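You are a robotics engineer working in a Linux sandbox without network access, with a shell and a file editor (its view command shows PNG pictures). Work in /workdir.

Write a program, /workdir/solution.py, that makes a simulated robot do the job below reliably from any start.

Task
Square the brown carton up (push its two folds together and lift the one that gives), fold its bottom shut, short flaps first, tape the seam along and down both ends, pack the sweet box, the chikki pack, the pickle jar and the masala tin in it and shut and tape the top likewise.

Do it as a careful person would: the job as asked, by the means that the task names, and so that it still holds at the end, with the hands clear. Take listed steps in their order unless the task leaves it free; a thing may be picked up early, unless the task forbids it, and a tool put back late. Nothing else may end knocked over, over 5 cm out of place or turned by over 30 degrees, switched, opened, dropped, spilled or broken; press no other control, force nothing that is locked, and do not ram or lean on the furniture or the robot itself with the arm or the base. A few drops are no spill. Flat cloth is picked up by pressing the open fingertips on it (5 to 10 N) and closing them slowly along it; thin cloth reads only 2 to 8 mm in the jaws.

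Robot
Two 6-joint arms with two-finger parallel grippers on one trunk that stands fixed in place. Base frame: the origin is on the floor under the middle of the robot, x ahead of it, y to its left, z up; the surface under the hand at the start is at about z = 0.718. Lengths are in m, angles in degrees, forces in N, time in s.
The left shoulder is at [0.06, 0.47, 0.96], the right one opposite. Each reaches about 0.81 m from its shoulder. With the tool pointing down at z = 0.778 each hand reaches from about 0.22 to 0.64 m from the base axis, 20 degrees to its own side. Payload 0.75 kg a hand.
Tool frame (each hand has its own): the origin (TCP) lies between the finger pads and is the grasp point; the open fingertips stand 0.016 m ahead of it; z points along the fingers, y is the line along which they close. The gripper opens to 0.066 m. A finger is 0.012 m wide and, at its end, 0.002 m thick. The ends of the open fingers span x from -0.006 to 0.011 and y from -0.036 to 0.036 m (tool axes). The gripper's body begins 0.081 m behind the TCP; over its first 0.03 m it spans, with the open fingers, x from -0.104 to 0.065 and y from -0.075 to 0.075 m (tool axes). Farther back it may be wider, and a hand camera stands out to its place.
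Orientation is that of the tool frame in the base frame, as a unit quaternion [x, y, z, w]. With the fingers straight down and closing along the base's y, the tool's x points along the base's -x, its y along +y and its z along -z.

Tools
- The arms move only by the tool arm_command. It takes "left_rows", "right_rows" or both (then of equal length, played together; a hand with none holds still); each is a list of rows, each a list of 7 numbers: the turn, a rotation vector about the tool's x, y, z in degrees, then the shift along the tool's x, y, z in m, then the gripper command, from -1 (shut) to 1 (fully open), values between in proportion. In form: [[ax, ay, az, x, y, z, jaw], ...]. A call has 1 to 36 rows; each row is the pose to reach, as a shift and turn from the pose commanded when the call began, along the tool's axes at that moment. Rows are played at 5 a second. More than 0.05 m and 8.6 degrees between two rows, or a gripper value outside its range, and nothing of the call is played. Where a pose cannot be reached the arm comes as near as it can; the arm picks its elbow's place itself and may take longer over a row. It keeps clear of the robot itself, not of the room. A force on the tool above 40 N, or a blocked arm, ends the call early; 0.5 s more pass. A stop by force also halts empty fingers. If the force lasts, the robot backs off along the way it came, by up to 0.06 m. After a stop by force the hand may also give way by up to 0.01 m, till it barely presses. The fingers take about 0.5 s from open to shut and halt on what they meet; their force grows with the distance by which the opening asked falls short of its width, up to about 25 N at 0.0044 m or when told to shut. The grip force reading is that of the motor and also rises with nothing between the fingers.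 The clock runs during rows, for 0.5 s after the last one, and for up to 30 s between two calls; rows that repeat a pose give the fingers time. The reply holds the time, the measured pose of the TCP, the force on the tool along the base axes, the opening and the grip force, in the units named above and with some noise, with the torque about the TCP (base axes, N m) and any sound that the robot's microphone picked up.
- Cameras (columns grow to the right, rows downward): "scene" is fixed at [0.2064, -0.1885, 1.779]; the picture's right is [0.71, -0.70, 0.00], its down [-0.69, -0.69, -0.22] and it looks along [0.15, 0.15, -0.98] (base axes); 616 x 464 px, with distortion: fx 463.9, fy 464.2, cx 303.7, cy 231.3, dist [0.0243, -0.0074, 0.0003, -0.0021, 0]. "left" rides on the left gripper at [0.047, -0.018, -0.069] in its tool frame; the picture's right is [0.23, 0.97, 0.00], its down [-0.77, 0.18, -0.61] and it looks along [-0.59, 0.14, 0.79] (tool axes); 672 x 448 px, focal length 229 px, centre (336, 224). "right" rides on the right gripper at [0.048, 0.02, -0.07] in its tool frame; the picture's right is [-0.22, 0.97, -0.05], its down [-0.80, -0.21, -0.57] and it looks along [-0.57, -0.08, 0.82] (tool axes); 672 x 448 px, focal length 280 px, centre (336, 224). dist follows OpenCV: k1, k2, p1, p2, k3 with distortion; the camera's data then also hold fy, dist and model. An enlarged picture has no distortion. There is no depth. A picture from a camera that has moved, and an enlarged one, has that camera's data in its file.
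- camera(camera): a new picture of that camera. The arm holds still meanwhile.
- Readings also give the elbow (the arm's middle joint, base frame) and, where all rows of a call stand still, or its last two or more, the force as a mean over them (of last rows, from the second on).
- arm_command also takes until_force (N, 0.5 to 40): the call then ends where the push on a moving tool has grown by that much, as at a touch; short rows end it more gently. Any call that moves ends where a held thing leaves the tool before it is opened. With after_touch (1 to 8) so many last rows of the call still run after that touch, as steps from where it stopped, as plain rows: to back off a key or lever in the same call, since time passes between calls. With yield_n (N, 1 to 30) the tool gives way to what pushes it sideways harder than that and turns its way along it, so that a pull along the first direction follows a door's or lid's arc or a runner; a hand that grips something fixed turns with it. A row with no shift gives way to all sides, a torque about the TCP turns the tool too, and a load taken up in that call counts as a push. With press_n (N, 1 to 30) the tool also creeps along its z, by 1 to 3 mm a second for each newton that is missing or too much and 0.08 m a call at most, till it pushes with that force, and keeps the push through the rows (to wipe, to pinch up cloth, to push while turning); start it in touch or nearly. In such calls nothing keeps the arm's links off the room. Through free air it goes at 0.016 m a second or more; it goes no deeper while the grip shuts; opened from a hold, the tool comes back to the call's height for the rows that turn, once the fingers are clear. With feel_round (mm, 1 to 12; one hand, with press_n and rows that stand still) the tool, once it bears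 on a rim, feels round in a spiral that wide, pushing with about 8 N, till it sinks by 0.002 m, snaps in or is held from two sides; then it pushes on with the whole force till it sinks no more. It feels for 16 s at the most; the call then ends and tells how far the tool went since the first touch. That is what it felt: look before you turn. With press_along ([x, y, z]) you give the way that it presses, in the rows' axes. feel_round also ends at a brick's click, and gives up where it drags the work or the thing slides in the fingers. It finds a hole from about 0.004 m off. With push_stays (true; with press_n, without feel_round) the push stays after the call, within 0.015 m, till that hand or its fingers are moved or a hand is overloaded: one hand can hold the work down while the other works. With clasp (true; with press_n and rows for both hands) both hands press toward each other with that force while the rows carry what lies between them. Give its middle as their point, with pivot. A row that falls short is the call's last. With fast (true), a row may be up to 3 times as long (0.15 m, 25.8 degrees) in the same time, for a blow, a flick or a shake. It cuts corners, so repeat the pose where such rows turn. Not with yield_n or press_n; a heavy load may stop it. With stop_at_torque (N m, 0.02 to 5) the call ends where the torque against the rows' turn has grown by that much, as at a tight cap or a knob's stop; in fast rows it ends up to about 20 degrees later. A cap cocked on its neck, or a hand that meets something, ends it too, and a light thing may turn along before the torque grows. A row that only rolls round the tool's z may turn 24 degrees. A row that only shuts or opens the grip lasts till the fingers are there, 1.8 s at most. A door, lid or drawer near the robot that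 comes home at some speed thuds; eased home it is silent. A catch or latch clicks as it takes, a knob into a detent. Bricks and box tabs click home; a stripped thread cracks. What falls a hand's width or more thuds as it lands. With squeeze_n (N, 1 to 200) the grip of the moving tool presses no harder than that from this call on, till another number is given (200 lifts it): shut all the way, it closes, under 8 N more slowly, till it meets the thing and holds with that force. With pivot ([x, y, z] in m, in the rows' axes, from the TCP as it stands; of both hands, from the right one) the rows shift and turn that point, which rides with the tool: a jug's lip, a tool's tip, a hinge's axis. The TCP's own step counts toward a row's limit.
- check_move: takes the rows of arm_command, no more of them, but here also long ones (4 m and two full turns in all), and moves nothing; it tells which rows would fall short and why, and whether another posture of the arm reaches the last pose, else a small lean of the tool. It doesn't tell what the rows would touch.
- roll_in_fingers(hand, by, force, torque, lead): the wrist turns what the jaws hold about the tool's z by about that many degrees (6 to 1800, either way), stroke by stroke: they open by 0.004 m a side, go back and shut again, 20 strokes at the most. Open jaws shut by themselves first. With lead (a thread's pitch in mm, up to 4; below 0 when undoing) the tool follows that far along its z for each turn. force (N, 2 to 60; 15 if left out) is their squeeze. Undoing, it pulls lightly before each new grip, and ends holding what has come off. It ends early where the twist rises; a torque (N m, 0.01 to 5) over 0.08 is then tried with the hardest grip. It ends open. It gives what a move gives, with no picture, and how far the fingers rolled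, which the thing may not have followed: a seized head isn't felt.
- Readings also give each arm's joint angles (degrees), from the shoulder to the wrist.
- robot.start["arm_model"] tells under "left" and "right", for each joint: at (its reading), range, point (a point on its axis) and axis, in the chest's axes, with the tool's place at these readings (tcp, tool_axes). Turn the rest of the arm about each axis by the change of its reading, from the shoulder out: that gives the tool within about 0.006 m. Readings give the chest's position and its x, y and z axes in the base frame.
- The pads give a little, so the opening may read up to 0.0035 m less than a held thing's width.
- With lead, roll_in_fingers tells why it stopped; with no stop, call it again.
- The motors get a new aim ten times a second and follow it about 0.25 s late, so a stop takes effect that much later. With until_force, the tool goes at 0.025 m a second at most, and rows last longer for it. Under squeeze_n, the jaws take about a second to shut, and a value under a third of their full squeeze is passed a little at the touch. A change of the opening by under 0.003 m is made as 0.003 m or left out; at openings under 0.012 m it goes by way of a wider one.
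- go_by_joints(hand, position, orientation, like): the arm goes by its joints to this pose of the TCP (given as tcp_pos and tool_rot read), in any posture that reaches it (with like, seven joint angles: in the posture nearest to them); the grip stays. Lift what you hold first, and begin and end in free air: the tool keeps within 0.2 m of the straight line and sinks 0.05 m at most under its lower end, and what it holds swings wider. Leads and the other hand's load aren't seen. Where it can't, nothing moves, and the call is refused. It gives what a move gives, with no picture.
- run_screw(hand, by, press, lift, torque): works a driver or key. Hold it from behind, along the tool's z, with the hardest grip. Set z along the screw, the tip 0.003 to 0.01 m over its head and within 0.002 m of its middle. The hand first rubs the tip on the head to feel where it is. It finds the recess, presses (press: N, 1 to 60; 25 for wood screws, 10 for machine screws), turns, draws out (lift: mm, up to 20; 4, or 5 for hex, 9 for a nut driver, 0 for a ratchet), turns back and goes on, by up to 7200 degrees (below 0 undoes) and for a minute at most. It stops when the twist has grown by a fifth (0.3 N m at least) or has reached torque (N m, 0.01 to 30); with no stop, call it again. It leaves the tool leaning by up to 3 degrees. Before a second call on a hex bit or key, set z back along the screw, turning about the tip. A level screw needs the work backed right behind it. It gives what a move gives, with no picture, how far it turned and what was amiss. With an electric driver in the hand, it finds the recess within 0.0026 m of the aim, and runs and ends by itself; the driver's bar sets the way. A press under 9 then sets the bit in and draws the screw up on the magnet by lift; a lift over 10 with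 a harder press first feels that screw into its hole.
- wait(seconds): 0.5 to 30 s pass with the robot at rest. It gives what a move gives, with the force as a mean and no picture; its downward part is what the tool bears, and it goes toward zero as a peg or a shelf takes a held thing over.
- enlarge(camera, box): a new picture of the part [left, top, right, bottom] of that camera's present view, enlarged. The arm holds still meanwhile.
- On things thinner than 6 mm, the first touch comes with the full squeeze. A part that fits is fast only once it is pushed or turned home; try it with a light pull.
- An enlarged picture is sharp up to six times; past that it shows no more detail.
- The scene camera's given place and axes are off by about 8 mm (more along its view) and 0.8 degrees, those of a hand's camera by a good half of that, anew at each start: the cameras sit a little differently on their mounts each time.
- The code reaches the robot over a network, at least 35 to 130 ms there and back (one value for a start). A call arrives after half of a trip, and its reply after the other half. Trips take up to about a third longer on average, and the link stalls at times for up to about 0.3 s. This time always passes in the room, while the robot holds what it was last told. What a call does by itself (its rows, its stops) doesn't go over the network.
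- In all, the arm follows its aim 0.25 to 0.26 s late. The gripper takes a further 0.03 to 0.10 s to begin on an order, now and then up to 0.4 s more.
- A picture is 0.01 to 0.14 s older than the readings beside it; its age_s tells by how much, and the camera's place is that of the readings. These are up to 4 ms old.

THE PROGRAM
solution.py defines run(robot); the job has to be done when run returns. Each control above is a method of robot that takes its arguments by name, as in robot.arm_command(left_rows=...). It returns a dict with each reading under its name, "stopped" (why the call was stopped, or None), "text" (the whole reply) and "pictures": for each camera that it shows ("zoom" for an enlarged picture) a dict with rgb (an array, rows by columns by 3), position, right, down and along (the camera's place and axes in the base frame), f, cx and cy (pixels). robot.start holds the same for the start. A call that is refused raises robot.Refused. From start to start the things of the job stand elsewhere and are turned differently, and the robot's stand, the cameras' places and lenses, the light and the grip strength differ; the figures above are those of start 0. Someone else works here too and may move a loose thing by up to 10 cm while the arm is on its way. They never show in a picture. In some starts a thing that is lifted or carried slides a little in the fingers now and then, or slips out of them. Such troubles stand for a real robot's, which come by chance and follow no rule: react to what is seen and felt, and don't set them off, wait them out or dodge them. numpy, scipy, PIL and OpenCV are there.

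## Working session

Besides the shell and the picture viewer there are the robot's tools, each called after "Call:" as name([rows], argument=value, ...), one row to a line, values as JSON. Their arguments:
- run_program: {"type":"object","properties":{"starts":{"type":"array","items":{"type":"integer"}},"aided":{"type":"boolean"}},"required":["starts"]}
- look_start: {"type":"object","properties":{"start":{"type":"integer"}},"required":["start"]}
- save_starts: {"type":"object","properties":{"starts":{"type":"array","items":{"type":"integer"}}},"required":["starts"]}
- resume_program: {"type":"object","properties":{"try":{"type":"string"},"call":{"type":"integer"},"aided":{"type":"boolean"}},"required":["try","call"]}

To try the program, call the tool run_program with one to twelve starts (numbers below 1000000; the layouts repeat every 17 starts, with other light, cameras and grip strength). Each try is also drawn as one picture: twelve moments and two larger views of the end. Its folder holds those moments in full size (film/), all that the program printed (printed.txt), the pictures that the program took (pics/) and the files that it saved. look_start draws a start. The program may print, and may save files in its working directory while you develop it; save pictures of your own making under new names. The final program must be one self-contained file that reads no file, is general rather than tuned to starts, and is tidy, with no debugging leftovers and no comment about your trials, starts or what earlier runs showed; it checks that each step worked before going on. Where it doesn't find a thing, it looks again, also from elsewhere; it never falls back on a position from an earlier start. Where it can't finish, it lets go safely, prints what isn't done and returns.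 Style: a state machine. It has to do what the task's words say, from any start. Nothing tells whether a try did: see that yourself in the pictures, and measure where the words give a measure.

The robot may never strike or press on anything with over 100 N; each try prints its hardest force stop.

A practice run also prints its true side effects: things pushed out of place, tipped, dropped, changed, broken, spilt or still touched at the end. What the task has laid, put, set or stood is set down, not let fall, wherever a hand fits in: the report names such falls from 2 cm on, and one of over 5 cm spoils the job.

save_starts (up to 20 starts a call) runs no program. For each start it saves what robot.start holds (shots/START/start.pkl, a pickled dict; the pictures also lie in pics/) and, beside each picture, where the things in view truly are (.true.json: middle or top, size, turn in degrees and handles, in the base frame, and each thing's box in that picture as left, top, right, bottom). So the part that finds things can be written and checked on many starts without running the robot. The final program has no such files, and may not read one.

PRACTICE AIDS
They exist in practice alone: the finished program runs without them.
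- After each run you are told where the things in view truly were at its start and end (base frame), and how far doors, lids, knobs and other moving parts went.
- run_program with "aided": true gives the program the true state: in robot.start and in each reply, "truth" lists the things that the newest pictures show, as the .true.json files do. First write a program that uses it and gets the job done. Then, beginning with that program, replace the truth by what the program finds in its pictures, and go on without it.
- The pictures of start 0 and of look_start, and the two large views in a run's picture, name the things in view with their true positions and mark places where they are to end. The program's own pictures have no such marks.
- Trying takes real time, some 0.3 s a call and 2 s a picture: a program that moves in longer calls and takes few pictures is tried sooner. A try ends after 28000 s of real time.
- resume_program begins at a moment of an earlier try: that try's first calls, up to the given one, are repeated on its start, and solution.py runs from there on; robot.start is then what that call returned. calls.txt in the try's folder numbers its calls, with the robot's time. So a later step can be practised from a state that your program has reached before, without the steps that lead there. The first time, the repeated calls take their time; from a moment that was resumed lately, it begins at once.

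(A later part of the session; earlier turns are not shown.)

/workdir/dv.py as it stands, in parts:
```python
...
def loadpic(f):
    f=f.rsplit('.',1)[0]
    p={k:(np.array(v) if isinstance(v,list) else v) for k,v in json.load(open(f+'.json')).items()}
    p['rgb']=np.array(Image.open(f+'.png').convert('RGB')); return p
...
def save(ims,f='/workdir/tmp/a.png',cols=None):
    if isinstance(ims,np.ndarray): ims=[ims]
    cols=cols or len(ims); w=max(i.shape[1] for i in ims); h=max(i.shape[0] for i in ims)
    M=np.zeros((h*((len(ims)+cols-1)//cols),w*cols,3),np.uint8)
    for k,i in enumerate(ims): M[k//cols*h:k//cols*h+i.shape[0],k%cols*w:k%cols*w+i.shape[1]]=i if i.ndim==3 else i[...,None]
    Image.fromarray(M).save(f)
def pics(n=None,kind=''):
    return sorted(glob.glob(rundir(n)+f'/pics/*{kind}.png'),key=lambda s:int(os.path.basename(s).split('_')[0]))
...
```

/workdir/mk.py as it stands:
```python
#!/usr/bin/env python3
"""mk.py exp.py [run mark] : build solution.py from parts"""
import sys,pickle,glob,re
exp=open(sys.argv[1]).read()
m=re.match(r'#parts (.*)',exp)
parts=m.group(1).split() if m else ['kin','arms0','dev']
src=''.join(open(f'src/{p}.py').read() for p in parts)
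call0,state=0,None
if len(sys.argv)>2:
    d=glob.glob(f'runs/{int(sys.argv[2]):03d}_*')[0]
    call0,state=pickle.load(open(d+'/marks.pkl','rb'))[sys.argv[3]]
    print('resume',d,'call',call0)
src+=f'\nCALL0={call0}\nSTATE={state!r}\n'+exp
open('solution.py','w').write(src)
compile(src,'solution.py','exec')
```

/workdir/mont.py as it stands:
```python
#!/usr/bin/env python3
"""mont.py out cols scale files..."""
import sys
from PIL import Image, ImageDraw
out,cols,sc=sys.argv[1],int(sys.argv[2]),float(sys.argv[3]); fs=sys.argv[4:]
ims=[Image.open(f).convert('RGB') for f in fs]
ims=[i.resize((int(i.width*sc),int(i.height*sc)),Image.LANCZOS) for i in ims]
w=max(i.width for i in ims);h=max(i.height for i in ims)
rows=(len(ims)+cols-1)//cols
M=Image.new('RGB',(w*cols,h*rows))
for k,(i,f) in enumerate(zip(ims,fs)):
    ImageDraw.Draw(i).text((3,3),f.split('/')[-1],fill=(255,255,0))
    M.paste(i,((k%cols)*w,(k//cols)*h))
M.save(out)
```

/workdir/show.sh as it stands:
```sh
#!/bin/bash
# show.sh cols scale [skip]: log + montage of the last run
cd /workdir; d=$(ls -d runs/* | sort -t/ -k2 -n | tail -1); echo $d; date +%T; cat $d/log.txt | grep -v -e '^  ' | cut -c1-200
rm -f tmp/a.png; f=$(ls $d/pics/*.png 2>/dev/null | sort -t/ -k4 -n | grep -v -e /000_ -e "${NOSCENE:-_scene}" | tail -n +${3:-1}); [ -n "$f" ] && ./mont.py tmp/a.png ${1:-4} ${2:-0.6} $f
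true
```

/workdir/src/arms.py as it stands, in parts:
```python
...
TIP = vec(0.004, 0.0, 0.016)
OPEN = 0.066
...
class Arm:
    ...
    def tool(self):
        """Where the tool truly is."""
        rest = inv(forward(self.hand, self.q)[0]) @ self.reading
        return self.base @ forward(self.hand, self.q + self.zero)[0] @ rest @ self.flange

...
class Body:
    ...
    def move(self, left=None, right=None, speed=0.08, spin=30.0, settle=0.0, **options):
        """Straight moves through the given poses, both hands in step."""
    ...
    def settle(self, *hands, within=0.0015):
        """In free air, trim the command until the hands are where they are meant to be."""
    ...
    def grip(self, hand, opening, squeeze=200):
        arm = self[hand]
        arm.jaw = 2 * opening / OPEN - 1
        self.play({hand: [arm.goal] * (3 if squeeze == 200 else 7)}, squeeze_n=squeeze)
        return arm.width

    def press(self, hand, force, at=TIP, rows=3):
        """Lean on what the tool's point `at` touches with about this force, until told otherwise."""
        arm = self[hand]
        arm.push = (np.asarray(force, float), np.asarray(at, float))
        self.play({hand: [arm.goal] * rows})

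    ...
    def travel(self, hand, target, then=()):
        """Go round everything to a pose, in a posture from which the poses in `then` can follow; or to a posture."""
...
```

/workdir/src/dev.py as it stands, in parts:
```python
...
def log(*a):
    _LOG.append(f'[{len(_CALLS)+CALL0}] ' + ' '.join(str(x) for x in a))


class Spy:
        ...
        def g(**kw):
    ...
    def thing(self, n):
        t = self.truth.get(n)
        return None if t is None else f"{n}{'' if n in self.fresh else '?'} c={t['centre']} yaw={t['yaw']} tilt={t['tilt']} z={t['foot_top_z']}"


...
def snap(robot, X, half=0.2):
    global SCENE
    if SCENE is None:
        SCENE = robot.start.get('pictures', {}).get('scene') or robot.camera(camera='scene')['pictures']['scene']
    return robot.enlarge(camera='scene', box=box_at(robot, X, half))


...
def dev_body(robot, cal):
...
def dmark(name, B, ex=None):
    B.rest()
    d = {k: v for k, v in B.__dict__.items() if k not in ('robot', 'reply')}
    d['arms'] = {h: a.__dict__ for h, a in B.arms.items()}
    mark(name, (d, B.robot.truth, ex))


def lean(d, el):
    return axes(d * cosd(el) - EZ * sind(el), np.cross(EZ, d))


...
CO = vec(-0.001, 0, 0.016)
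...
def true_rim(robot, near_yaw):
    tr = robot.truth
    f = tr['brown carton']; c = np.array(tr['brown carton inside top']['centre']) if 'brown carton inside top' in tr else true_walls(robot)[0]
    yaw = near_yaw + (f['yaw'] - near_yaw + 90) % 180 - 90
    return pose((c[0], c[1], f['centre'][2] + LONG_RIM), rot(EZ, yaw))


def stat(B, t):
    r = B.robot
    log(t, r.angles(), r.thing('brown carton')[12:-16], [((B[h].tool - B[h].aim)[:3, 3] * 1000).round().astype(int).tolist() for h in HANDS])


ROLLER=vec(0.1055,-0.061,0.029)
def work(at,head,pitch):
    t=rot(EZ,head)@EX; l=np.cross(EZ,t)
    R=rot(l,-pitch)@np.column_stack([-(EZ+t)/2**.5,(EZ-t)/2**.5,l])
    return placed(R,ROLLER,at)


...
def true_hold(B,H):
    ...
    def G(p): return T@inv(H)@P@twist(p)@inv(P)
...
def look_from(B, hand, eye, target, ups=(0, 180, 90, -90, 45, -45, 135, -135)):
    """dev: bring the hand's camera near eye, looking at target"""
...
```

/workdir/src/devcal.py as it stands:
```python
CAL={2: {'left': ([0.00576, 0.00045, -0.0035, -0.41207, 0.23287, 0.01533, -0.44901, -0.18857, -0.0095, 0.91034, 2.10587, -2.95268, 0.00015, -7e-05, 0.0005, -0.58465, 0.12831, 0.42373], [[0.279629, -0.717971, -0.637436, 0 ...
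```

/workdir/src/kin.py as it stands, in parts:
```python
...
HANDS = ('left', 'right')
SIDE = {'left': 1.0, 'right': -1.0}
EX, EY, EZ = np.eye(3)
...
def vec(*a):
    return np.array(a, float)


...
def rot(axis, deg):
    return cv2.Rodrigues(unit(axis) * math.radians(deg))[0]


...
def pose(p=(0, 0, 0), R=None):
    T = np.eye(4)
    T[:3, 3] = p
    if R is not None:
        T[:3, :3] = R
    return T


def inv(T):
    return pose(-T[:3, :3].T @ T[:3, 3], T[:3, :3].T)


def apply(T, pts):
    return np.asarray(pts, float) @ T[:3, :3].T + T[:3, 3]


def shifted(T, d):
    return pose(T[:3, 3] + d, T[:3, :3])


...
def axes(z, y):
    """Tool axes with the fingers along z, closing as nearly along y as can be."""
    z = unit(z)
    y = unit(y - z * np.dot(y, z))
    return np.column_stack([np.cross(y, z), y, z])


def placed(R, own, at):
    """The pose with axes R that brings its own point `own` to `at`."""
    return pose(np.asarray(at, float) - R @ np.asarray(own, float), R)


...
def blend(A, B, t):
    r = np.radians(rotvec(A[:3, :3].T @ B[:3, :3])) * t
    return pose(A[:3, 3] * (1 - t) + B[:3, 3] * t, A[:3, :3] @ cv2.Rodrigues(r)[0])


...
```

```bash
cd /workdir && ./show.sh 2 1
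```

```text
runs/051_start2
11:09:31
[184] (150, 10, 25, 0, 0) [149.  -2.   9.] 89 [149.  -1. 160.] 0.0219  c=[0.364, -0.143, 0.843] yaw=-16.0 
[185] (140, -55, 40, 0, 0) [139.  -4. -55.] 88 [178.  -2.  90.] 0.0219  c=[0.364, -0.143, 0.843] yaw=-16.0 
[185] hold [ 0.4 -1.8 -1.4 -0.  -1.6  0.6] 0.5 88
[186] (130, -60, 42, 0, 0) [130.  -3. -59.] 90 [175.  -2.  85.] 0.0219  c=[0.364, -0.143, 0.843] yaw=-16.0 
[187] (126, -60, 42, -11, 0) [110.   3. -63.] 90 [165.   3.  79.] 0.023  c=[0.364, -0.142, 0.843] yaw=-16.0 
[188] (126, -52, 42, -11, 0) [107.   3. -58.] 90 [164.   3.  84.] 0.0232  c=[0.364, -0.142, 0.843] yaw=-16.0 
[189] TEXT heard: rip
[189] (126, -44, 42, -11, 0) [107.   2. -50.] 90 [163.   3.  92.] 0.0232  c=[0.364, -0.142, 0.843] yaw=-16.0 
[190] (126, -36, 42, -11, 0) [107.   2. -43.] 90 [163.   3.  99.] 0.0232  c=[0.364, -0.142, 0.843] yaw=-16.0 
[191] TEXT heard: rip
[191] (126, -28, 42, -11, 0) [107.   2. -32.] 90 [163.   4. 110.] 0.0232  c=[0.364, -0.142, 0.843] yaw=-16.0 
[192] (126, -20, 42, -11, 0) [107.   4. -24.] 90 [163.   4. 118.] 0.0232  c=[0.364, -0.142, 0.843] yaw=-16.0 
[193] TEXT heard: rip
[193] (126, -12, 42, -11, 0) [107.   4. -14.] 91 [163.   4. 128.] 0.0232  c=[0.364, -0.142, 0.843] yaw=-16.0 
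[194] (126, -4, 42, -11, 0) [107.   4.  -6.] 91 [163.   4. 136.] 0.0232  c=[0.364, -0.142, 0.843] yaw=-16.0 
[195] TEXT heard: rip
[195] (126, 2, 42, -11, 0) [104.   5.   5.] 91 [162.   4. 147.] 0.0232  c=[0.364, -0.142, 0.843] yaw=-16.0 
[196] (124, 12, 38, -7, -3) [106.   2.   2.] 90 [152.   4. 148.] 0.023  c=[0.364, -0.142, 0.843] yaw=-16.0 
[197] (112, 16, 33, -2, -6) [117.  -8.  -2.] 88 [142.  -2. 146.] 0.0222  c=[0.364, -0.142, 0.843] yaw=-16.0 
[198] TEXT heard: rip
[198] (100, 14, 33, 0, -7) [115. -12.  -5.] 88 [136.  -6. 144.] 0.0224  c=[0.364, -0.142, 0.843] yaw=-16.0 
[199] (90, 14, 33, 0, -7) [108. -14.  -5.] 88 [128.  -6. 145.] 0.023  c=[0.364, -0.142, 0.843] yaw=-16.0 
[200] (80, 14, 33, 0, -7) [106. -17.  -3.] 87 [125.  -8. 147.] 0.0232  c=[0.364, -0.142, 0.843] yaw=-16.0 
[201] (70, 14, 33, 0, -7) [ 89. -10.   7.] 85 [109.  -6. 159.] 0.0238  c=[0.365, -0.142, 0.843] yaw=-16.0 
[202] (60, 14, 33, 0, -7) [69. -4. 12.] 85 [ 90.  -4. 162.] 0.023  c=[0.365, -0.142, 0.843] yaw=-16.0 
[203] (50, 14, 33, 0, -7) [56. -2. 13.] 85 [ 77.  -3. 162.] 0.0222  c=[0.365, -0.142, 0.843] yaw=-16.0 
[204] lifted BBF=89 BTF=11? FBF=91 LBF=100 LW=87 RBF=98  c=[0.364, -0.144, 0.843] yaw=-16.0 tilt=90  [[-1, 0, -1], [2, -2, -1]]
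[205] pressed BBF=90 BTF=11? FBF=91 LBF=100 LW=87 RBF=98  c=[0.364, -0.145, 0.843] yaw=-16.0 tilt=90  [[1, 0, -2], [2, -2, -1]]
[206] TEXT heard: snap
[206] (0, 14, 25, 0, -7) [ 4. -2. 13.] 84 [  5.  -4. 163.] 0.0219  c=[0.364, -0.144, 0.843] yaw=-16.0 
[207] (-50, 14, 15, 0, -8) [-48.  -3.  12.] 85 [-74.  -5. 160.] 0.022  c=[0.364, -0.143, 0.843] yaw=-16.0 
[208] (-100, 14, 5, 0, -9) [-100.   -4.    6.] 85 [-150.   -5.  149.] 0.0226  c=[0.364, -0.143, 0.843] yaw=-16.0 
[209] (-112, 14, 0, 0, -9) [-112.   -6.    4.] 86 [-174.   -5.  143.] 0.0226  c=[0.364, -0.143, 0.843] yaw=-16.0 
[210] (-122, 10, -15, 5, -6) [-112.   -7.    6.] 88 [-210.   -6.  120.] 0.0222  c=[0.364, -0.143, 0.843] yaw=-16.0 
[211] (-126, 2, -25, 8, -1) [-111.   -4.   11.] 88 [-229.   -5.  103.] 0.0219  c=[0.364, -0.143, 0.843] yaw=-16.0 
[212] (-126, -4, -30, 9, 0) [-111.   -3.   10.] 88 [-238.   -3.   90.] 0.0219  c=[0.364, -0.143, 0.843] yaw=-16.0 
[213] (-126, -12, -30, 9, 0) [-111.   -2.    6.] 88 [-239.   -3.   86.] 0.022  c=[0.364, -0.143, 0.843] yaw=-16.0 
[214] (-126, -20, -30, 9, 0) [-111.   -1.   -1.] 88 [-240.   -3.   80.] 0.0226  c=[0.364, -0.143, 0.843] yaw=-16.0 
[215] (-126, -28, -30, 9, 0) [-112.    0.   -6.] 88 [-241.   -2.   75.] 0.0232  c=[0.365, -0.142, 0.843] yaw=-16.0 
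[216] (-126, -36, -30, 9, 0) [-111.    2.  -10.] 85 [-242.    0.   71.] 0.0236  c=[0.365, -0.142, 0.843] yaw=-16.0 
[217] (-126, -44, -30, 9, 0) [-111.    1.  -19.] 79 [-243.   -0.   65.] 0.0249  c=[0.365, -0.142, 0.843] yaw=-16.0 
[218] (-126, -52, -30, 9, 0) [-111.    0.  -27.] 75 [-243.   -1.   59.] 0.0258  c=[0.365, -0.142, 0.843] yaw=-16.0 
[219] (-126, -60, -30, 9, 0) [-110.   -0.  -34.] 72 [-244.   -0.   53.] 0.027  c=[0.365, -0.142, 0.843] yaw=-16.0 
[220] MARK end
[221] (-126, -60, -20, 9, 0) [-106.    1.  -35.] 69 [-222.   -0.   75.] 0.0274  c=[0.365, -0.142, 0.843] yaw=-16.0 
[222] (-126, -60, -10, 9, 0) [-102.    3.  -31.] 69 [-198.    0.   95.] 0.0276  c=[0.365, -0.142, 0.843] yaw=-16.0 
[223] (-126, -60, 0, 9, 0) [-94.   4. -28.] 68 [-169.    0.  113.] 0.0277  c=[0.365, -0.142, 0.843] yaw=-16.0 
[224] (-126, -60, 10, 9, 0) [-88.   5. -24.] 67 [-141.   -1.  127.] 0.0281  c=[0.365, -0.142, 0.843] yaw=-16.0 
[225] (-126, -60, 20, 9, 0) [-84.   9. -20.] 68 [-111.   -1.  139.] 0.0289  c=[0.365, -0.142, 0.843] yaw=-16.0 
[226] (-126, -60, 30, 9, 0) [-81.  14. -14.] 69 [-81.  -2. 148.] 0.0293  c=[0.365, -0.142, 0.843] yaw=-16.0 
[227] (-126, -70, 30, 8, 0) [-82.  10. -40.] 53 [-79. -17. 129.] 0.0295  c=[0.364, -0.144, 0.843] yaw=-16.0 
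[228] (-126, -80, 30, 8, 0) [-101.   -3.  -74.] 52 [-99. -38.  81.] 0.0207  c=[0.365, -0.129, 0.843] yaw=-17.0 
[229] (-145, -80, 30, 0, 0) [-142.   -1.  -79.] 52 [-132.  -37.   76.] 0.0205  c=[0.365, -0.129, 0.843] yaw=-17.0 
[230] (-160, -80, 30, 0, 0) [-159.   -1.  -79.] 55 [-147.  -35.   73.] 0.0205  c=[0.366, -0.129, 0.843] yaw=-17.0 
[231] (-160, 60, 25, 0, 0) [-161.   -1.   57.] 71 [-159.  -25.  200.] 0.0203  c=[0.366, -0.129, 0.843] yaw=-17.0 
[233] away 0
[234] away 1
[235] away 2
[236] away 3
[237] away 4
[238] away 5
[239] away 6
[240] away 7
[246] MARK cut
```

View /workdir/tmp/a.png

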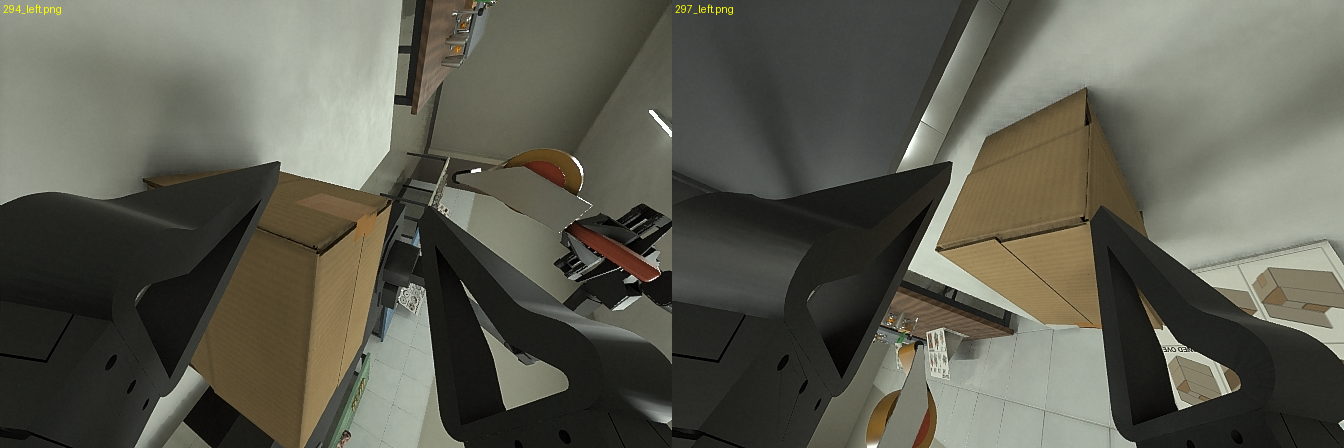

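```bash
cd /workdir
cat > exp/e31.py <<'E'
#parts kin vis arms dev devcal
def main(robot):
    cal=CAL[2]; B,(K,H,G)=dev_body(robot,cal); zt=B.table
    def W(x,z,pitch,fx,fz,yaw=0): return K@work(vec(x/1000,0,z/1000),180+yaw,pitch)@H
    def L(y,z,el,*_): return K@placed(lean(-EY,el)@rot(EZ,180),CO,(-0.03,y/1000,z/1000))
    def go(*a,speed=0.02,settle=0):
        B['right'].push=(K[:3,:3]@vec(a[3],0,a[4]),apply(inv(H),ROLLER))
        B.move(right=W(*a),speed=speed,spin=20,settle=settle); r=B['right']; g=robot.truth['red tape gun']
        log(a,(apply(inv(K)@r.tool@inv(H),ROLLER)*1000).round(),g['tilt'],(apply(inv(K),g['centre'])*1000).round(),r.width,robot.thing('brown carton')[12:-24])
    go(150,10,25,0,0); go(140,-55,40,0,0)
    if robot.fresh: H=true_hold(B,H)
    go(130,-55,42,0,0)
    for z in (-55,-36,-20,-4): go(126,z,42,-11,0)
    for a in [(134,-4,40,0,0),(130,24,35,0,0),(104,24,33,0,0)]: go(*a)
    H=true_hold(B,H); go(104,18,33,0,0,settle=0.0015); robot.camera(camera='left')
    for x in (104,95,85,75,65,55,45): go(x,14,33,0,-7)
    robot.camera(camera='left')
    B['left'].push=(0*EZ,TIP); B.move(left=[L(-5,15,25),L(50,15,30)],speed=0.04); stat(B,'lifted')
    B['left'].push=(-10*EZ,TIP); B.move(left=L(50,2,35),speed=0.03); stat(B,'pressed')
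    for a in [(0,14,33,0,-7),(-50,14,28,0,-7),(-104,14,22,0,-7),(-104,24,20,0,0),(-134,24,-10,0,0),(-134,-8,-30,0,0)]: go(*a)
    H=true_hold(B,H); go(-131,-8,-30,0,0,settle=0.0015)
    for z in (-8,-16,-24,-32,-40,-48,-56): go(-126,z,-30,8,0)
    dmark('end',B,(K,H,G))
    for p in (-20,-10,0,10,20,30): go(-126,-56,p,9,0)
    for a in [(-126,-66,30,8,0),(-126,-76,30,8,0),(-145,-76,30,0,0),(-160,-76,30,0,0),(-160,0,25,0,0),(-160,60,25,0,0)]: go(*a)
    B['left'].push=(0*EZ,TIP); B.move(left=shifted(B['left'].aim,vec(0,0.05,0.08)))
    B.travel('right',work(vec(0.4,-0.4,zt+0.25),164,20)@H)
    look_from(B,'left',apply(K,(0.18,0.17,0.05)),apply(K,(0.11,0,-0.03)))
    look_from(B,'left',apply(K,(-0.22,0.12,0.1)),apply(K,(-0.11,0,-0.03)))
    dmark('cut',B,(K,H,G))
E
./mk.py exp/e31.py 44 held && python3 dry.py | tail -1
```

```text
resume runs/044_start2 call 183
['[183] (104, 24, 33, 0, 0) [104.  -0.  24.] 95 [141. -88. 159.] 0.0 ? c=[0.364, -0.143, 0.843] yaw=-16.0 ', '[183] hold [19.9  4.5 88.6 -0.1  5.9 12.7] 482.2 95']
```

Call:
resume_program(try="044_start2", call=183, aided=true)

```text
start 2: the program ran to its end; ended at 482 s after 60 calls; force stops 0; side effects: tape gun is still touched; picture: runs/052_start2/film.png
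truly, at the start (base frame, m): brown carton middle [0.467, -0.07, 0.713], turned -84.0 degrees; sweet box middle [0.398, 0.142, 0.728], turned 170.0 degrees; brown carton inside top [0.418, -0.075, 0.79], turned -84.0 degrees; chikki pack middle [0.403, 0.253, 0.725], turned 167.0 degrees; pickle jar middle [0.271, 0.347, 0.74], turned 69.0 degrees; masala tin middle [0.287, 0.13, 0.734], turned -77.0 degrees; brown carton front bottom flap middle [0.374, -0.079, 0.713], turned to 0.0 degrees (shut 90.0, open 0.0); brown carton left bottom flap middle [0.374, -0.044, 0.719], turned to 0.0 degrees (shut 90.0, open 0.0); brown carton back bottom flap middle [0.388, -0.229, 0.722], turned to 0.0 degrees (shut 90.0, open 0.0); brown carton left wall middle [0.464, -0.035, 0.719], turned to 2.0 degrees (shut 90.0, open 0.0); brown carton back wall middle [0.482, -0.22, 0.722], turned to 178.0 degrees (shut 90.0, open 0.0); brown carton left top flap middle [0.553, -0.027, 0.719], turned to 0.0 degrees (shut 90.0, open 0.0); brown carton front top flap middle [0.561, -0.061, 0.713], turned to 0.0 degrees (shut 90.0, open 0.0); brown carton back top flap middle [0.575, -0.21, 0.722], turned to 0.0 degrees (shut 90.0, open 0.0); red tape gun middle [0.501, -0.437, 0.74], turned 9.0 degrees
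truly, at the end (base frame, m): brown carton middle [0.37, -0.152, 0.843], turned -15.0 degrees; sweet box middle [0.442, 0.485, 0.728], turned 90.0 degrees; brown carton inside top [0.39, -0.077, 0.892], turned -15.0 degrees; chikki pack middle [0.55, 0.484, 0.725], turned 90.0 degrees; pickle jar middle [0.271, 0.347, 0.74], turned 69.0 degrees; masala tin middle [0.317, 0.482, 0.734], turned -47.0 degrees; red tape gun middle [0.389, -0.396, 1.111], turned -17.0 degrees; brown carton left bottom flap middle [0.321, -0.061, 0.889], turned to 97.9 degrees (shut 90.0, open 0.0); brown carton left wall middle [0.285, -0.05, 0.843], turned to 87.5 degrees (shut 90.0, open 0.0); brown carton back bottom flap middle [0.406, -0.042, 0.898], turned to 90.5 degrees (shut 90.0, open 0.0); brown carton back wall middle [0.415, -0.005, 0.842], turned to 92.5 degrees (shut 90.0, open 0.0); brown carton front bottom flap middle [0.38, -0.115, 0.898], turned to 90.4 degrees (shut 90.0, open 0.0); brown carton left top flap middle [0.285, -0.05, 0.753], turned to 0.1 degrees (shut 90.0, open 0.0); brown carton back top flap middle [0.414, -0.009, 0.749], turned to 6.4 degrees (shut 90.0, open 0.0); brown carton right bottom flap middle [0.465, -0.096, 0.889], turned to 97.8 degrees (shut 90.0, open 0.0); brown carton front top flap middle [0.37, -0.152, 0.749], turned to -0.4 degrees (shut 90.0, open 0.0)
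truly, parts that move: brown carton front bottom flap turns from 90 (shut) to 0 (open) degrees: 0 at the start, 0 to 90.5 on the way, 90.4 at the end; brown carton left bottom flap turns from 90 (shut) to 0 (open) degrees: 0 at the start, 0 to 97.9 on the way, 97.9 at the end; brown carton back bottom flap turns from 90 (shut) to 0 (open) degrees: 0 at the start, 0 to 90.5 on the way, 90.5 at the end; brown carton left wall turns from 90 (shut) to 0 (open) degrees: 2 at the start, 2 to 87.5 on the way, 87.5 at the end; brown carton back wall turns from 90 (shut) to 0 (open) degrees: 178 at the start, 92.5 to 178 on the way, 92.5 at the end; brown carton left top flap turns from 90 (shut) to 0 (open) degrees: 0 at the start, 0 to 0.1 on the way, 0.1 at the end; brown carton front top flap turns from 90 (shut) to 0 (open) degrees: 0 at the start, -0.4 to 0 on the way, -0.4 at the end; brown carton back top flap turns from 90 (shut) to 0 (open) degrees: 0 at the start, 0 to 6.4 on the way, 6.4 at the end
```

```bash
cd /workdir && ./show.sh 2 0.8
```

```text
runs/052_start2
11:12:58
[184] (150, 10, 25, 0, 0) [149.  -2.   9.] 89 [149.  -1. 160.] 0.0219  c=[0.364, -0.143, 0.843] yaw=-16.0 
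[185] (140, -55, 40, 0, 0) [139.  -4. -55.] 88 [178.  -2.  90.] 0.0219  c=[0.364, -0.143, 0.843] yaw=-16.0 
[185] hold [ 0.4 -1.8 -1.4 -0.  -1.6  0.6] 0.5 88
[186] (130, -55, 42, 0, 0) [131.  -1. -52.] 90 [176.  -1.  92.] 0.0219  c=[0.364, -0.143, 0.843] yaw=-16.0 
[187] TEXT heard: rip
[187] (126, -55, 42, -11, 0) [111.   4. -57.] 91 [165.   3.  86.] 0.023  c=[0.364, -0.142, 0.843] yaw=-16.0 
[188] (126, -36, 42, -11, 0) [107.   3. -41.] 90 [163.   4. 101.] 0.0232  c=[0.364, -0.142, 0.843] yaw=-16.0 
[189] TEXT heard: rip
[189] (126, -20, 42, -11, 0) [107.   3. -24.] 90 [163.   4. 118.] 0.0232  c=[0.364, -0.142, 0.843] yaw=-16.0 
[190] TEXT heard: rip
[190] (126, -4, 42, -11, 0) [108.   4.  -6.] 91 [163.   4. 137.] 0.0232  c=[0.364, -0.142, 0.843] yaw=-16.0 
[191] (134, -4, 40, 0, 0) [130.  -2.  -9.] 90 [171.   1. 134.] 0.0219  c=[0.364, -0.142, 0.843] yaw=-16.0 
[192] (130, 24, 35, 0, 0) [130.  -1.  20.] 90 [158.   0. 166.] 0.0219  c=[0.364, -0.142, 0.843] yaw=-16.0 
[193] (104, 24, 33, 0, 0) [104.  -1.  22.] 90 [126.   1. 169.] 0.0219  c=[0.365, -0.142, 0.843] yaw=-16.0 
[193] hold [ 2.  -0.1 -0.5 -0.   0.3  0.5] 0.4 90
[197] (104, 18, 33, 0, 0) [103.  -1.  19.] 90 [125.  -1. 168.] 0.0219  c=[0.365, -0.142, 0.843] yaw=-16.0 
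[199] (104, 14, 33, 0, -7) [103.  -4.  14.] 89 [124.  -2. 163.] 0.0219  c=[0.365, -0.142, 0.843] yaw=-16.0 
[200] TEXT heard: rip
[200] (95, 14, 33, 0, -7) [99. -2. 11.] 89 [120.  -1. 161.] 0.0219  c=[0.365, -0.142, 0.843] yaw=-16.0 
[201] (85, 14, 33, 0, -7) [90. -3. 11.] 89 [109.  -1. 161.] 0.0219  c=[0.365, -0.142, 0.843] yaw=-16.0 
[202] TEXT heard: rip
[202] (75, 14, 33, 0, -7) [81. -2. 12.] 89 [101.  -2. 161.] 0.0219  c=[0.365, -0.142, 0.843] yaw=-16.0 
[203] TEXT heard: rip
[203] (65, 14, 33, 0, -7) [70. -2. 11.] 89 [ 89.  -1. 161.] 0.0219  c=[0.365, -0.142, 0.843] yaw=-16.0 
[204] (55, 14, 33, 0, -7) [60. -2. 12.] 89 [ 80.  -1. 161.] 0.0219  c=[0.365, -0.142, 0.843] yaw=-16.0 
[205] TEXT heard: rip
[205] (45, 14, 33, 0, -7) [50. -2. 12.] 89 [ 70.  -1. 161.] 0.0219  c=[0.365, -0.142, 0.843] yaw=-16.0 
[207] lifted BBF=90 BTF=11? FBF=90 LBF=98 LW=87 RBF=98  c=[0.364, -0.143, 0.843] yaw=-16.0 tilt=90  [[-2, 0, 0], [2, -1, -2]]
[208] pressed BBF=90 BTF=11? FBF=90 LBF=98 LW=87 RBF=98  c=[0.364, -0.143, 0.843] yaw=-16.0 tilt=90  [[0, 0, -3], [2, -1, -3]]
[209] TEXT heard: rip
[209] (0, 14, 33, 0, -7) [ 5. -2. 12.] 89 [ 25.  -1. 161.] 0.0219  c=[0.365, -0.142, 0.843] yaw=-16.0 
[210] TEXT heard: rip, rip, rip
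[210] (-50, 14, 28, 0, -7) [-47.  -2.  12.] 89 [-38.  -2. 162.] 0.0219  c=[0.365, -0.142, 0.843] yaw=-16.0 
[211] TEXT heard: rip, rip, rip
[211] (-104, 14, 22, 0, -7) [-102.   -2.   12.] 89 [-110.   -3.  162.] 0.0219  c=[0.365, -0.141, 0.843] yaw=-16.0 
[212] (-104, 24, 20, 0, 0) [-106.   -3.   21.] 89 [-117.   -3.  170.] 0.0219  c=[0.365, -0.141, 0.843] yaw=-16.0 
[213] (-134, 24, -10, 0, 0) [-135.   -3.   21.] 89 [-221.   -4.  145.] 0.0219  c=[0.365, -0.141, 0.843] yaw=-16.0 
[214] (-134, -8, -30, 0, 0) [-133.   -2.  -11.] 89 [-256.   -4.   76.] 0.0219  c=[0.365, -0.141, 0.843] yaw=-16.0 
[214] hold [-0.3 -0.8  2.  -0.7 -0.2 -0.6] 1.3 89
[216] (-131, -8, -30, 0, 0) [-130.   -2.   -9.] 91 [-253.   -1.   79.] 0.0219  c=[0.365, -0.141, 0.843] yaw=-16.0 
[217] TEXT heard: rip
[217] (-126, -8, -30, 8, 0) [-123.    1.   -6.] 90 [-247.    1.   78.] 0.022  c=[0.366, -0.142, 0.843] yaw=-16.0 
[218] (-126, -16, -30, 8, 0) [-122.   -0.  -13.] 90 [-247.   -1.   72.] 0.022  c=[0.366, -0.142, 0.843] yaw=-16.0 
[219] TEXT heard: rip
[219] (-126, -24, -30, 8, 0) [-122.   -1.  -21.] 90 [-247.   -1.   64.] 0.022  c=[0.366, -0.142, 0.843] yaw=-16.0 
[220] (-126, -32, -30, 8, 0) [-122.   -1.  -29.] 91 [-247.   -1.   56.] 0.022  c=[0.366, -0.142, 0.843] yaw=-16.0 
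[221] TEXT heard: rip
[221] (-126, -40, -30, 8, 0) [-122.   -1.  -38.] 91 [-246.   -2.   47.] 0.022  c=[0.366, -0.142, 0.843] yaw=-16.0 
[222] (-126, -48, -30, 8, 0) [-122.   -2.  -46.] 90 [-246.   -2.   38.] 0.022  c=[0.366, -0.142, 0.843] yaw=-16.0 
[223] (-126, -56, -30, 8, 0) [-122.   -2.  -53.] 90 [-246.   -2.   31.] 0.022  c=[0.366, -0.142, 0.843] yaw=-16.0 
[224] MARK end
[225] (-126, -56, -20, 9, 0) [-118.   -2.  -54.] 90 [-227.   -2.   49.] 0.0224  c=[0.366, -0.142, 0.843] yaw=-16.0 
[226] (-126, -56, -10, 9, 0) [-116.   -1.  -52.] 89 [-206.   -1.   66.] 0.0224  c=[0.366, -0.142, 0.843] yaw=-16.0 
[227] (-126, -56, 0, 9, 0) [-113.   -2.  -52.] 89 [-182.   -2.   79.] 0.0226  c=[0.366, -0.142, 0.843] yaw=-16.0 
[228] TEXT heard: snap
[228] (-126, -56, 10, 9, 0) [-116.   -0.  -50.] 89 [-162.   -2.   91.] 0.0228  c=[0.365, -0.143, 0.843] yaw=-16.0 
[229] (-126, -56, 20, 9, 0) [-117.    4.  -47.] 89 [-137.   -1.  100.] 0.023  c=[0.372, -0.143, 0.843] yaw=-15.0 
[230] (-126, -56, 30, 9, 0) [-118.    8.  -41.] 88 [-114.    0.  106.] 0.0236  c=[0.372, -0.143, 0.843] yaw=-15.0 
[231] (-126, -66, 30, 8, 0) [-119.   13.  -43.] 88 [-116.    2.  104.] 0.0239  c=[0.372, -0.143, 0.843] yaw=-15.0 
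[232] (-126, -76, 30, 8, 0) [-119.   18.  -46.] 87 [-117.    3.  102.] 0.0243  c=[0.372, -0.143, 0.843] yaw=-15.0 
[233] (-145, -76, 30, 0, 0) [-150.    6.  -61.] 87 [-138.   -2.   88.] 0.0232  c=[0.373, -0.143, 0.843] yaw=-15.0 
[234] (-160, -76, 30, 0, 0) [-161.    3.  -64.] 91 [-146.   -1.   85.] 0.0224  c=[0.373, -0.143, 0.843] yaw=-15.0 
[235] (-160, 0, 25, 0, 0) [-162.   -3.   -4.] 89 [-161.   -1.  145.] 0.0224  c=[0.373, -0.143, 0.843] yaw=-15.0 
[236] (-160, 60, 25, 0, 0) [-163.   -2.   56.] 89 [-163.   -0.  205.] 0.0224  c=[0.373, -0.143, 0.843] yaw=-15.0 
[243] MARK cut
```

View /workdir/tmp/a.png

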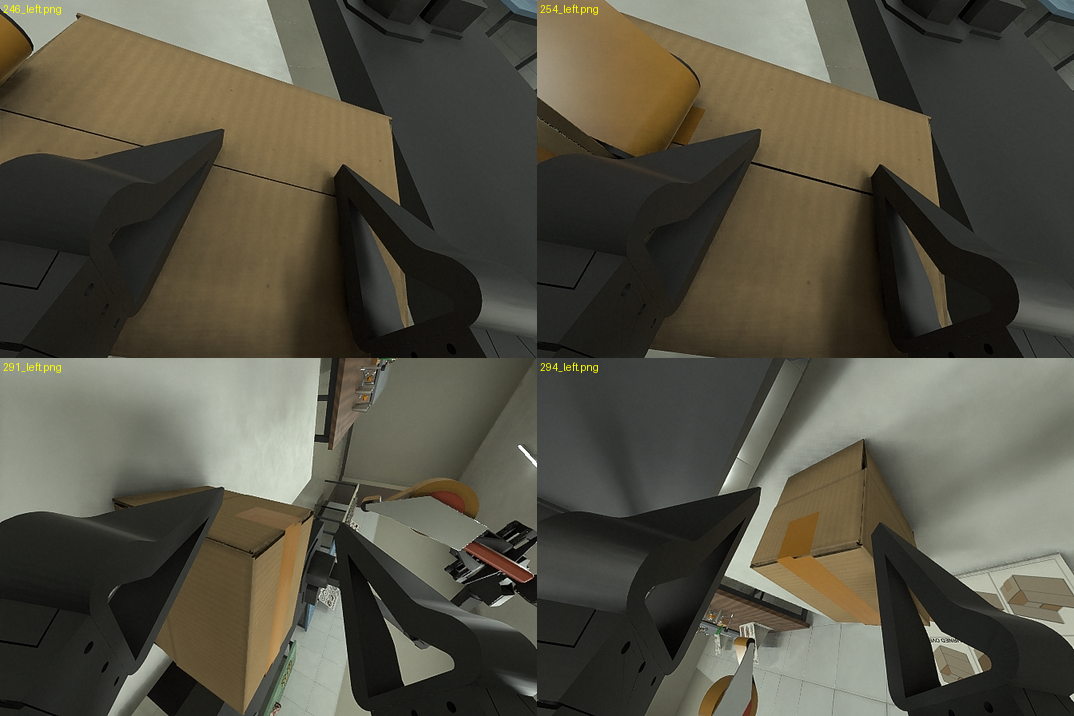

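```bash
cd /workdir
cat > tmp/t.py <<'E'
from dv import *
a=loadpic(pics(52,'left')[2])['rgb'][160:280,270:430]; b=loadpic(pics(52,'left')[3])['rgb'][170:290,90:250]
save([cv2.resize(i,None,fx=4,fy=4,interpolation=cv2.INTER_CUBIC) for i in (a,b)])
E
python3 tmp/t.py
```

```text
(no output)
```

View /workdir/tmp/a.png

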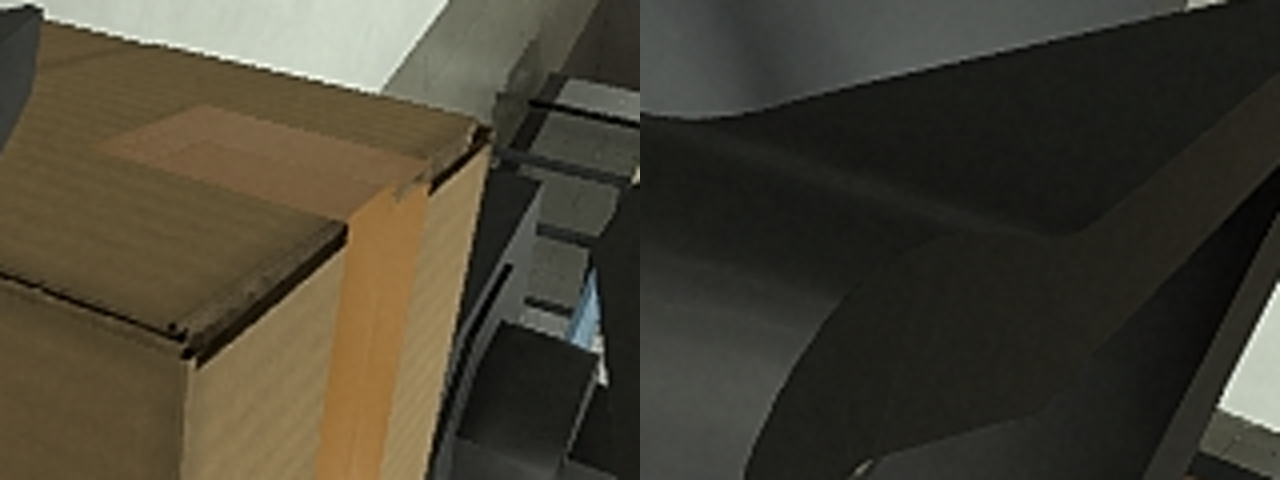

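```bash
cd /workdir
cat > exp/e32.py <<'E'
#parts kin vis arms dev devcal
def main(robot):
    cal=CAL[2]; B,(K,H,G)=dev_body(robot,cal); zt=B.table
    T=G@H
    B.travel('right',shifted(T,EZ*0.08),[T]); H=true_hold(B,H) if robot.fresh else H; T=G@H
    B.move(right=shifted(T,EZ*0.015),settle=0.002); B.move(right=T,speed=0.02)
    B['right'].weight=(0,TIP); B['right'].held=np.zeros((0,4)); B.press('right',0*EZ); log(robot.thing('red tape gun'))
    B.grip('right',OPEN); B.move(right=shifted(T,EZ*0.08)); log(robot.thing('red tape gun'))
    B.things['red tape gun']=(G@pose((-0.0365,-0.0087,0.029)),vec(0.153,0.063,0.029))
    K=true_rim(robot,-15); B.things['carton']=(K@pose((0,0,-0.093)),vec(0.115,0.08,0.095))
    C=K@pose((0,0,-0.084)); C2=pose((0.39,0.1,zt+0.086),rot(EZ,-5))
    def P(C,s,y,roll): return C@pose(R=rot(EY,roll))@placed(axes(-EY*s,EZ*s),TIP,(0,s*y,0))
    def way(s): 
        U=pose((*C[:2,3],zt+0.175),C[:3,:3]); V=pose((*C2[:2,3],zt+0.175),C2[:3,:3])
        return [P(C,s,0.11,0),P(C,s,0.083,0),P(C,s,0.0787,0),P(U,s,0.0787,0)]+[P(blend(U,V,k/6),s,0.0787,ROLL*k/6) for k in range(1,7)]+[P(C2,s,0.0787,ROLL),P(C2,s,0.12,ROLL)]
    ROLL=-180
    W={h:way(SIDE[h]) for h in HANDS}
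    for h in HANDS:
        B.grip(h,0.03); B.travel(h,W[h][0],W[h][1:]); B.settle(h)
    def go(i,**k):
        B.move(left=W['left'][i],right=W['right'][i],**k); stat(B,i); log(B['left'].q.round(),B['right'].q.round())
    go(1,speed=0.04,settle=0.002)
    for h in HANDS: B[h].push=(-SIDE[h]*C[:3,1]*6,TIP)
    go(2,speed=0.01)
    for i in range(3,11):
        go(i,speed=0.05,spin=20)
    for h in HANDS: B[h].push=(0*EZ,TIP)
    go(11,speed=0.03)
    snap(robot,C2[:3,3]); dmark('over',B,(K,H,G))
E
./mk.py exp/e32.py 52 cut && python3 dry.py v | tail -32 | cut -c1-150
```

```text
resume runs/052_start2 call 243
  tight right slack 6 elbow 139 platform 0.094 after 
  tight right slack 5 elbow 138 platform 0.09 after 
  tight right slack 5 elbow 138 platform 0.09 after 
  tight right slack 5 elbow 138 platform 0.09 after [243] red tape gun? c=[0.389, -0.396, 1.
  tight right slack 6 elbow 139 platform 0.094 after [243] red tape gun? c=[0.389, -0.396, 1.
dry ok
[243] red tape gun? c=[0.389, -0.396, 1.111] yaw=-17.0 tilt=89 z=[0.945, 1.277]
[243] red tape gun? c=[0.389, -0.396, 1.111] yaw=-17.0 tilt=89 z=[0.945, 1.277]
[243] 1 BBF=90? BTF=6? FBF=90? LBF=98? LW=88? RBF=98? ? c=[0.37, -0.152, 0.843] yaw=-15.0 tilt=90  [[0, 0, 0], [0, 0, 0]]
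[243] [ 33.  61.  81. 102.  76. 130.] [ 21.  48. 130. 128.  89.  93.]
[243] 2 BBF=90? BTF=6? FBF=90? LBF=98? LW=88? RBF=98? ? c=[0.37, -0.152, 0.843] yaw=-15.0 tilt=90  [[0, 0, 0], [0, 0, 0]]
[243] [ 34.  61.  81. 103.  76. 131.] [ 22.  48. 129. 129.  89.  93.]
[243] 3 BBF=90? BTF=6? FBF=90? LBF=98? LW=88? RBF=98? ? c=[0.37, -0.152, 0.843] yaw=-15.0 tilt=90  [[0, 0, 0], [0, 0, 0]]
[243] [ 34.  50.  85. 102.  75. 136.] [ 22.  33. 135. 129.  83. 101.]
[243] 4 BBF=90? BTF=6? FBF=90? LBF=98? LW=88? RBF=98? ? c=[0.37, -0.152, 0.843] yaw=-15.0 tilt=90  [[0, 0, 0], [0, 0, 0]]
[243] [ 31.  47.  93. 102.  76. 102.] [ 26.  34. 131. 131.  81.  73.]
[243] 5 BBF=90? BTF=6? FBF=90? LBF=98? LW=88? RBF=98? ? c=[0.37, -0.152, 0.843] yaw=-15.0 tilt=90  [[0, 0, 0], [0, 0, 0]]
[243] [ 28.  45.  99. 102.  78.  68.] [ 30.  35. 126. 133.  78.  44.]
[243] 6 BBF=90? BTF=6? FBF=90? LBF=98? LW=88? RBF=98? ? c=[0.37, -0.152, 0.843] yaw=-15.0 tilt=90  [[0, 0, 0], [0, 0, 0]]
[243] [ 25.  43. 104. 101.  79.  35.] [ 33.  37. 121. 134.  76.  17.]
[243] 7 BBF=90? BTF=6? FBF=90? LBF=98? LW=88? RBF=98? ? c=[0.37, -0.152, 0.843] yaw=-15.0 tilt=90  [[0, 0, 0], [0, 0, 0]]
[243] [ 21.  42. 109. 100.  81.   3.] [ 36.  39. 116. 135.  73. -11.]
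[243] 8 BBF=90? BTF=6? FBF=90? LBF=98? LW=88? RBF=98? ? c=[0.37, -0.152, 0.843] yaw=-15.0 tilt=90  [[0, 0, 0], [0, 0, 0]]
[243] [ 17.  40. 113.  98.  83. -30.] [ 39.  41. 110. 135.  71. -38.]
[243] 9 BBF=90? BTF=6? FBF=90? LBF=98? LW=88? RBF=98? ? c=[0.37, -0.152, 0.843] yaw=-15.0 tilt=90  [[0, 0, 0], [0, 0, 0]]
[243] [ 13.  38. 116.  96.  85. -61.] [ 41.  43. 104. 134.  68. -65.]
[243] 10 BBF=90? BTF=6? FBF=90? LBF=98? LW=88? RBF=98? ? c=[0.37, -0.152, 0.843] yaw=-15.0 tilt=90  [[0, 0, 0], [0, 0, 0]]
[243] [ 13.  54. 110.  96.  86. -71.] [ 41.  58.  97. 136.  73. -72.]
[243] 11 BBF=90? BTF=6? FBF=90? LBF=98? LW=88? RBF=98? ? c=[0.37, -0.152, 0.843] yaw=-15.0 tilt=90  [[0, 0, 0], [0, 0, 0]]
[243] [  6.  54. 110.  90.  88. -71.] [ 37.  56. 104. 133.  78. -74.]
[244] MARK over
```

Call:
resume_program(try="052_start2", call=243, aided=true)

```text
start 2: the program ran to its end; ended at 544 s after 27 calls; force stops 0; side effects: none; picture: runs/053_start2/film.png
truly, at the start (base frame, m): brown carton middle [0.467, -0.07, 0.713], turned -84.0 degrees; sweet box middle [0.398, 0.142, 0.728], turned 170.0 degrees; brown carton inside top [0.418, -0.075, 0.79], turned -84.0 degrees; chikki pack middle [0.403, 0.253, 0.725], turned 167.0 degrees; pickle jar middle [0.271, 0.347, 0.74], turned 69.0 degrees; masala tin middle [0.287, 0.13, 0.734], turned -77.0 degrees; brown carton front bottom flap middle [0.374, -0.079, 0.713], turned to 0.0 degrees (shut 90.0, open 0.0); brown carton left bottom flap middle [0.374, -0.044, 0.719], turned to 0.0 degrees (shut 90.0, open 0.0); brown carton back bottom flap middle [0.388, -0.229, 0.722], turned to 0.0 degrees (shut 90.0, open 0.0); brown carton left wall middle [0.464, -0.035, 0.719], turned to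 2.0 degrees (shut 90.0, open 0.0); brown carton back wall middle [0.482, -0.22, 0.722], turned to 178.0 degrees (shut 90.0, open 0.0); brown carton left top flap middle [0.553, -0.027, 0.719], turned to 0.0 degrees (shut 90.0, open 0.0); brown carton front top flap middle [0.561, -0.061, 0.713], turned to 0.0 degrees (shut 90.0, open 0.0); brown carton back top flap middle [0.575, -0.21, 0.722], turned to 0.0 degrees (shut 90.0, open 0.0); red tape gun middle [0.501, -0.437, 0.74], turned 9.0 degrees
truly, at the end (base frame, m): brown carton middle [0.382, 0.024, 0.769], turned 175.0 degrees; sweet box middle [0.442, 0.485, 0.728], turned 90.0 degrees; brown carton inside top [0.389, 0.1, 0.719], turned 175.0 degrees; chikki pack middle [0.55, 0.484, 0.725], turned 90.0 degrees; pickle jar middle [0.271, 0.347, 0.74], turned 69.0 degrees; masala tin middle [0.317, 0.482, 0.734], turned -47.0 degrees; brown carton back wall middle [0.389, 0.177, 0.769], turned to 92.5 degrees (shut 90.0, open 0.0); brown carton back top flap middle [0.389, 0.173, 0.862], turned to 6.0 degrees (shut 90.0, open 0.0); brown carton front top flap middle [0.382, 0.024, 0.862], turned to -0.4 degrees (shut 90.0, open 0.0); brown carton front bottom flap middle [0.385, 0.062, 0.713], turned to 90.4 degrees (shut 90.0, open 0.0); brown carton back bottom flap middle [0.386, 0.139, 0.713], turned to 90.5 degrees (shut 90.0, open 0.0); brown carton left bottom flap middle [0.459, 0.093, 0.72], turned to 94.3 degrees (shut 90.0, open 0.0); brown carton left wall middle [0.497, 0.091, 0.769], turned to 87.5 degrees (shut 90.0, open 0.0); brown carton right bottom flap middle [0.312, 0.109, 0.721], turned to 95.9 degrees (shut 90.0, open 0.0); brown carton left top flap middle [0.497, 0.091, 0.859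], turned to 0.1 degrees (shut 90.0, open 0.0); brown carton right wall middle [0.274, 0.111, 0.769], turned to 87.5 degrees (shut 90.0, open 0.0)
truly, parts that move: brown carton front bottom flap turns from 90 (shut) to 0 (open) degrees: 0 at the start, 0 to 90.5 on the way, 90.4 at the end; brown carton left bottom flap turns from 90 (shut) to 0 (open) degrees: 0 at the start, 0 to 97.9 on the way, 94.3 at the end; brown carton back bottom flap turns from 90 (shut) to 0 (open) degrees: 0 at the start, 0 to 90.5 on the way, 90.5 at the end; brown carton left wall turns from 90 (shut) to 0 (open) degrees: 2 at the start, 2 to 87.5 on the way, 87.5 at the end; brown carton back wall turns from 90 (shut) to 0 (open) degrees: 178 at the start, 92.5 to 178 on the way, 92.5 at the end; brown carton left top flap turns from 90 (shut) to 0 (open) degrees: 0 at the start, 0 to 0.1 on the way, 0.1 at the end; brown carton front top flap turns from 90 (shut) to 0 (open) degrees: 0 at the start, -0.4 to 0 on the way, -0.4 at the end; brown carton back top flap turns from 90 (shut) to 0 (open) degrees: 0 at the start, 0 to 6 on the way, 6 at the end
```

```bash
cd /workdir && ./show.sh 2 0.8 | grep -v '^\[...\] \['; cp runs/053*/film.png tmp/b.png
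```

```text
runs/053_start2
11:20:52
[245] hold [ 0.4  3.1  1.7 -0.3  0.2 -0.3] 1.1 1
[248] red tape gun c=[0.501, -0.438, 0.74] yaw=9.0 tilt=0 z=[0.711, 0.769]
[250] red tape gun c=[0.501, -0.438, 0.74] yaw=9.0 tilt=0 z=[0.711, 0.769]
[257] 1 BBF=90 BTF=6? FBF=90 LBF=98 LW=88 RBF=98  c=[0.37, -0.152, 0.843] yaw=-15.0 tilt=90  [[-1, 1, 0], [0, 0, -1]]
[258] 2 BBF=90 BTF=6? FBF=90 LBF=98 LW=88 RBF=98  c=[0.372, -0.153, 0.843] yaw=-15.0 tilt=90  [[-1, -1, 0], [1, 0, 1]]
[259] 3 BBF=90 BTF=6? FBF=90 LBF=98 LW=88 RBF=98  c=[0.37, -0.152, 0.911] yaw=-15.0 tilt=90  [[-1, 0, -2], [-1, 0, -1]]
[260] 4 BBF=90 BTF=6? FBF=90 LBF=98 LW=88 RBF=98  c=[0.36, -0.121, 0.906] yaw=-14.0 tilt=89  [[-1, -1, -2], [0, 0, -2]]
[261] 5 BBF=90 BTF=6? FBF=90 LBF=97 LW=88 RBF=97  c=[0.352, -0.09, 0.895] yaw=-14.0 tilt=89  [[-1, -1, -2], [0, 0, -2]]
[262] 6 BBF=90 BTF=6? FBF=90 LBF=96 LW=88 RBF=97  c=[0.35, -0.061, 0.882] yaw=-128.0 tilt=89  [[-3, -1, -2], [-1, 0, -1]]
[263] 7 BBF=90 BTF=6? FBF=90 LBF=96 LW=88 RBF=97  c=[0.357, -0.033, 0.868] yaw=174.0 tilt=89  [[-3, -1, -2], [-1, -1, -2]]
[264] 8 BBF=90 BTF=6? FBF=90 LBF=95 LW=88 RBF=96  c=[0.37, -0.006, 0.859] yaw=174.0 tilt=89 [[-3, -2, -3], [0, -1, -1]]
[265] 9 BBF=90 BTF=6? FBF=90 LBF=95 LW=88 RBF=96  c=[0.385, 0.023, 0.857] yaw=176.0 tilt=89  [[-3, -1, -3], [0, 0, -1]]
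[266] 10 BBF=90 BTF=6? FBF=90 LBF=94 LW=88 RBF=96  c=[0.382, 0.024, 0.769] yaw=175.0 tilt=90  [[-1, -1, 2], [-1, 1, 5]]
[267] 11 BBF=90 BTF=6? FBF=90 LBF=94 LW=88 RBF=96  c=[0.382, 0.024, 0.769] yaw=175.0 tilt=90  [[-1, -2, -1], [-1, 1, -1]]
[270] MARK over
```

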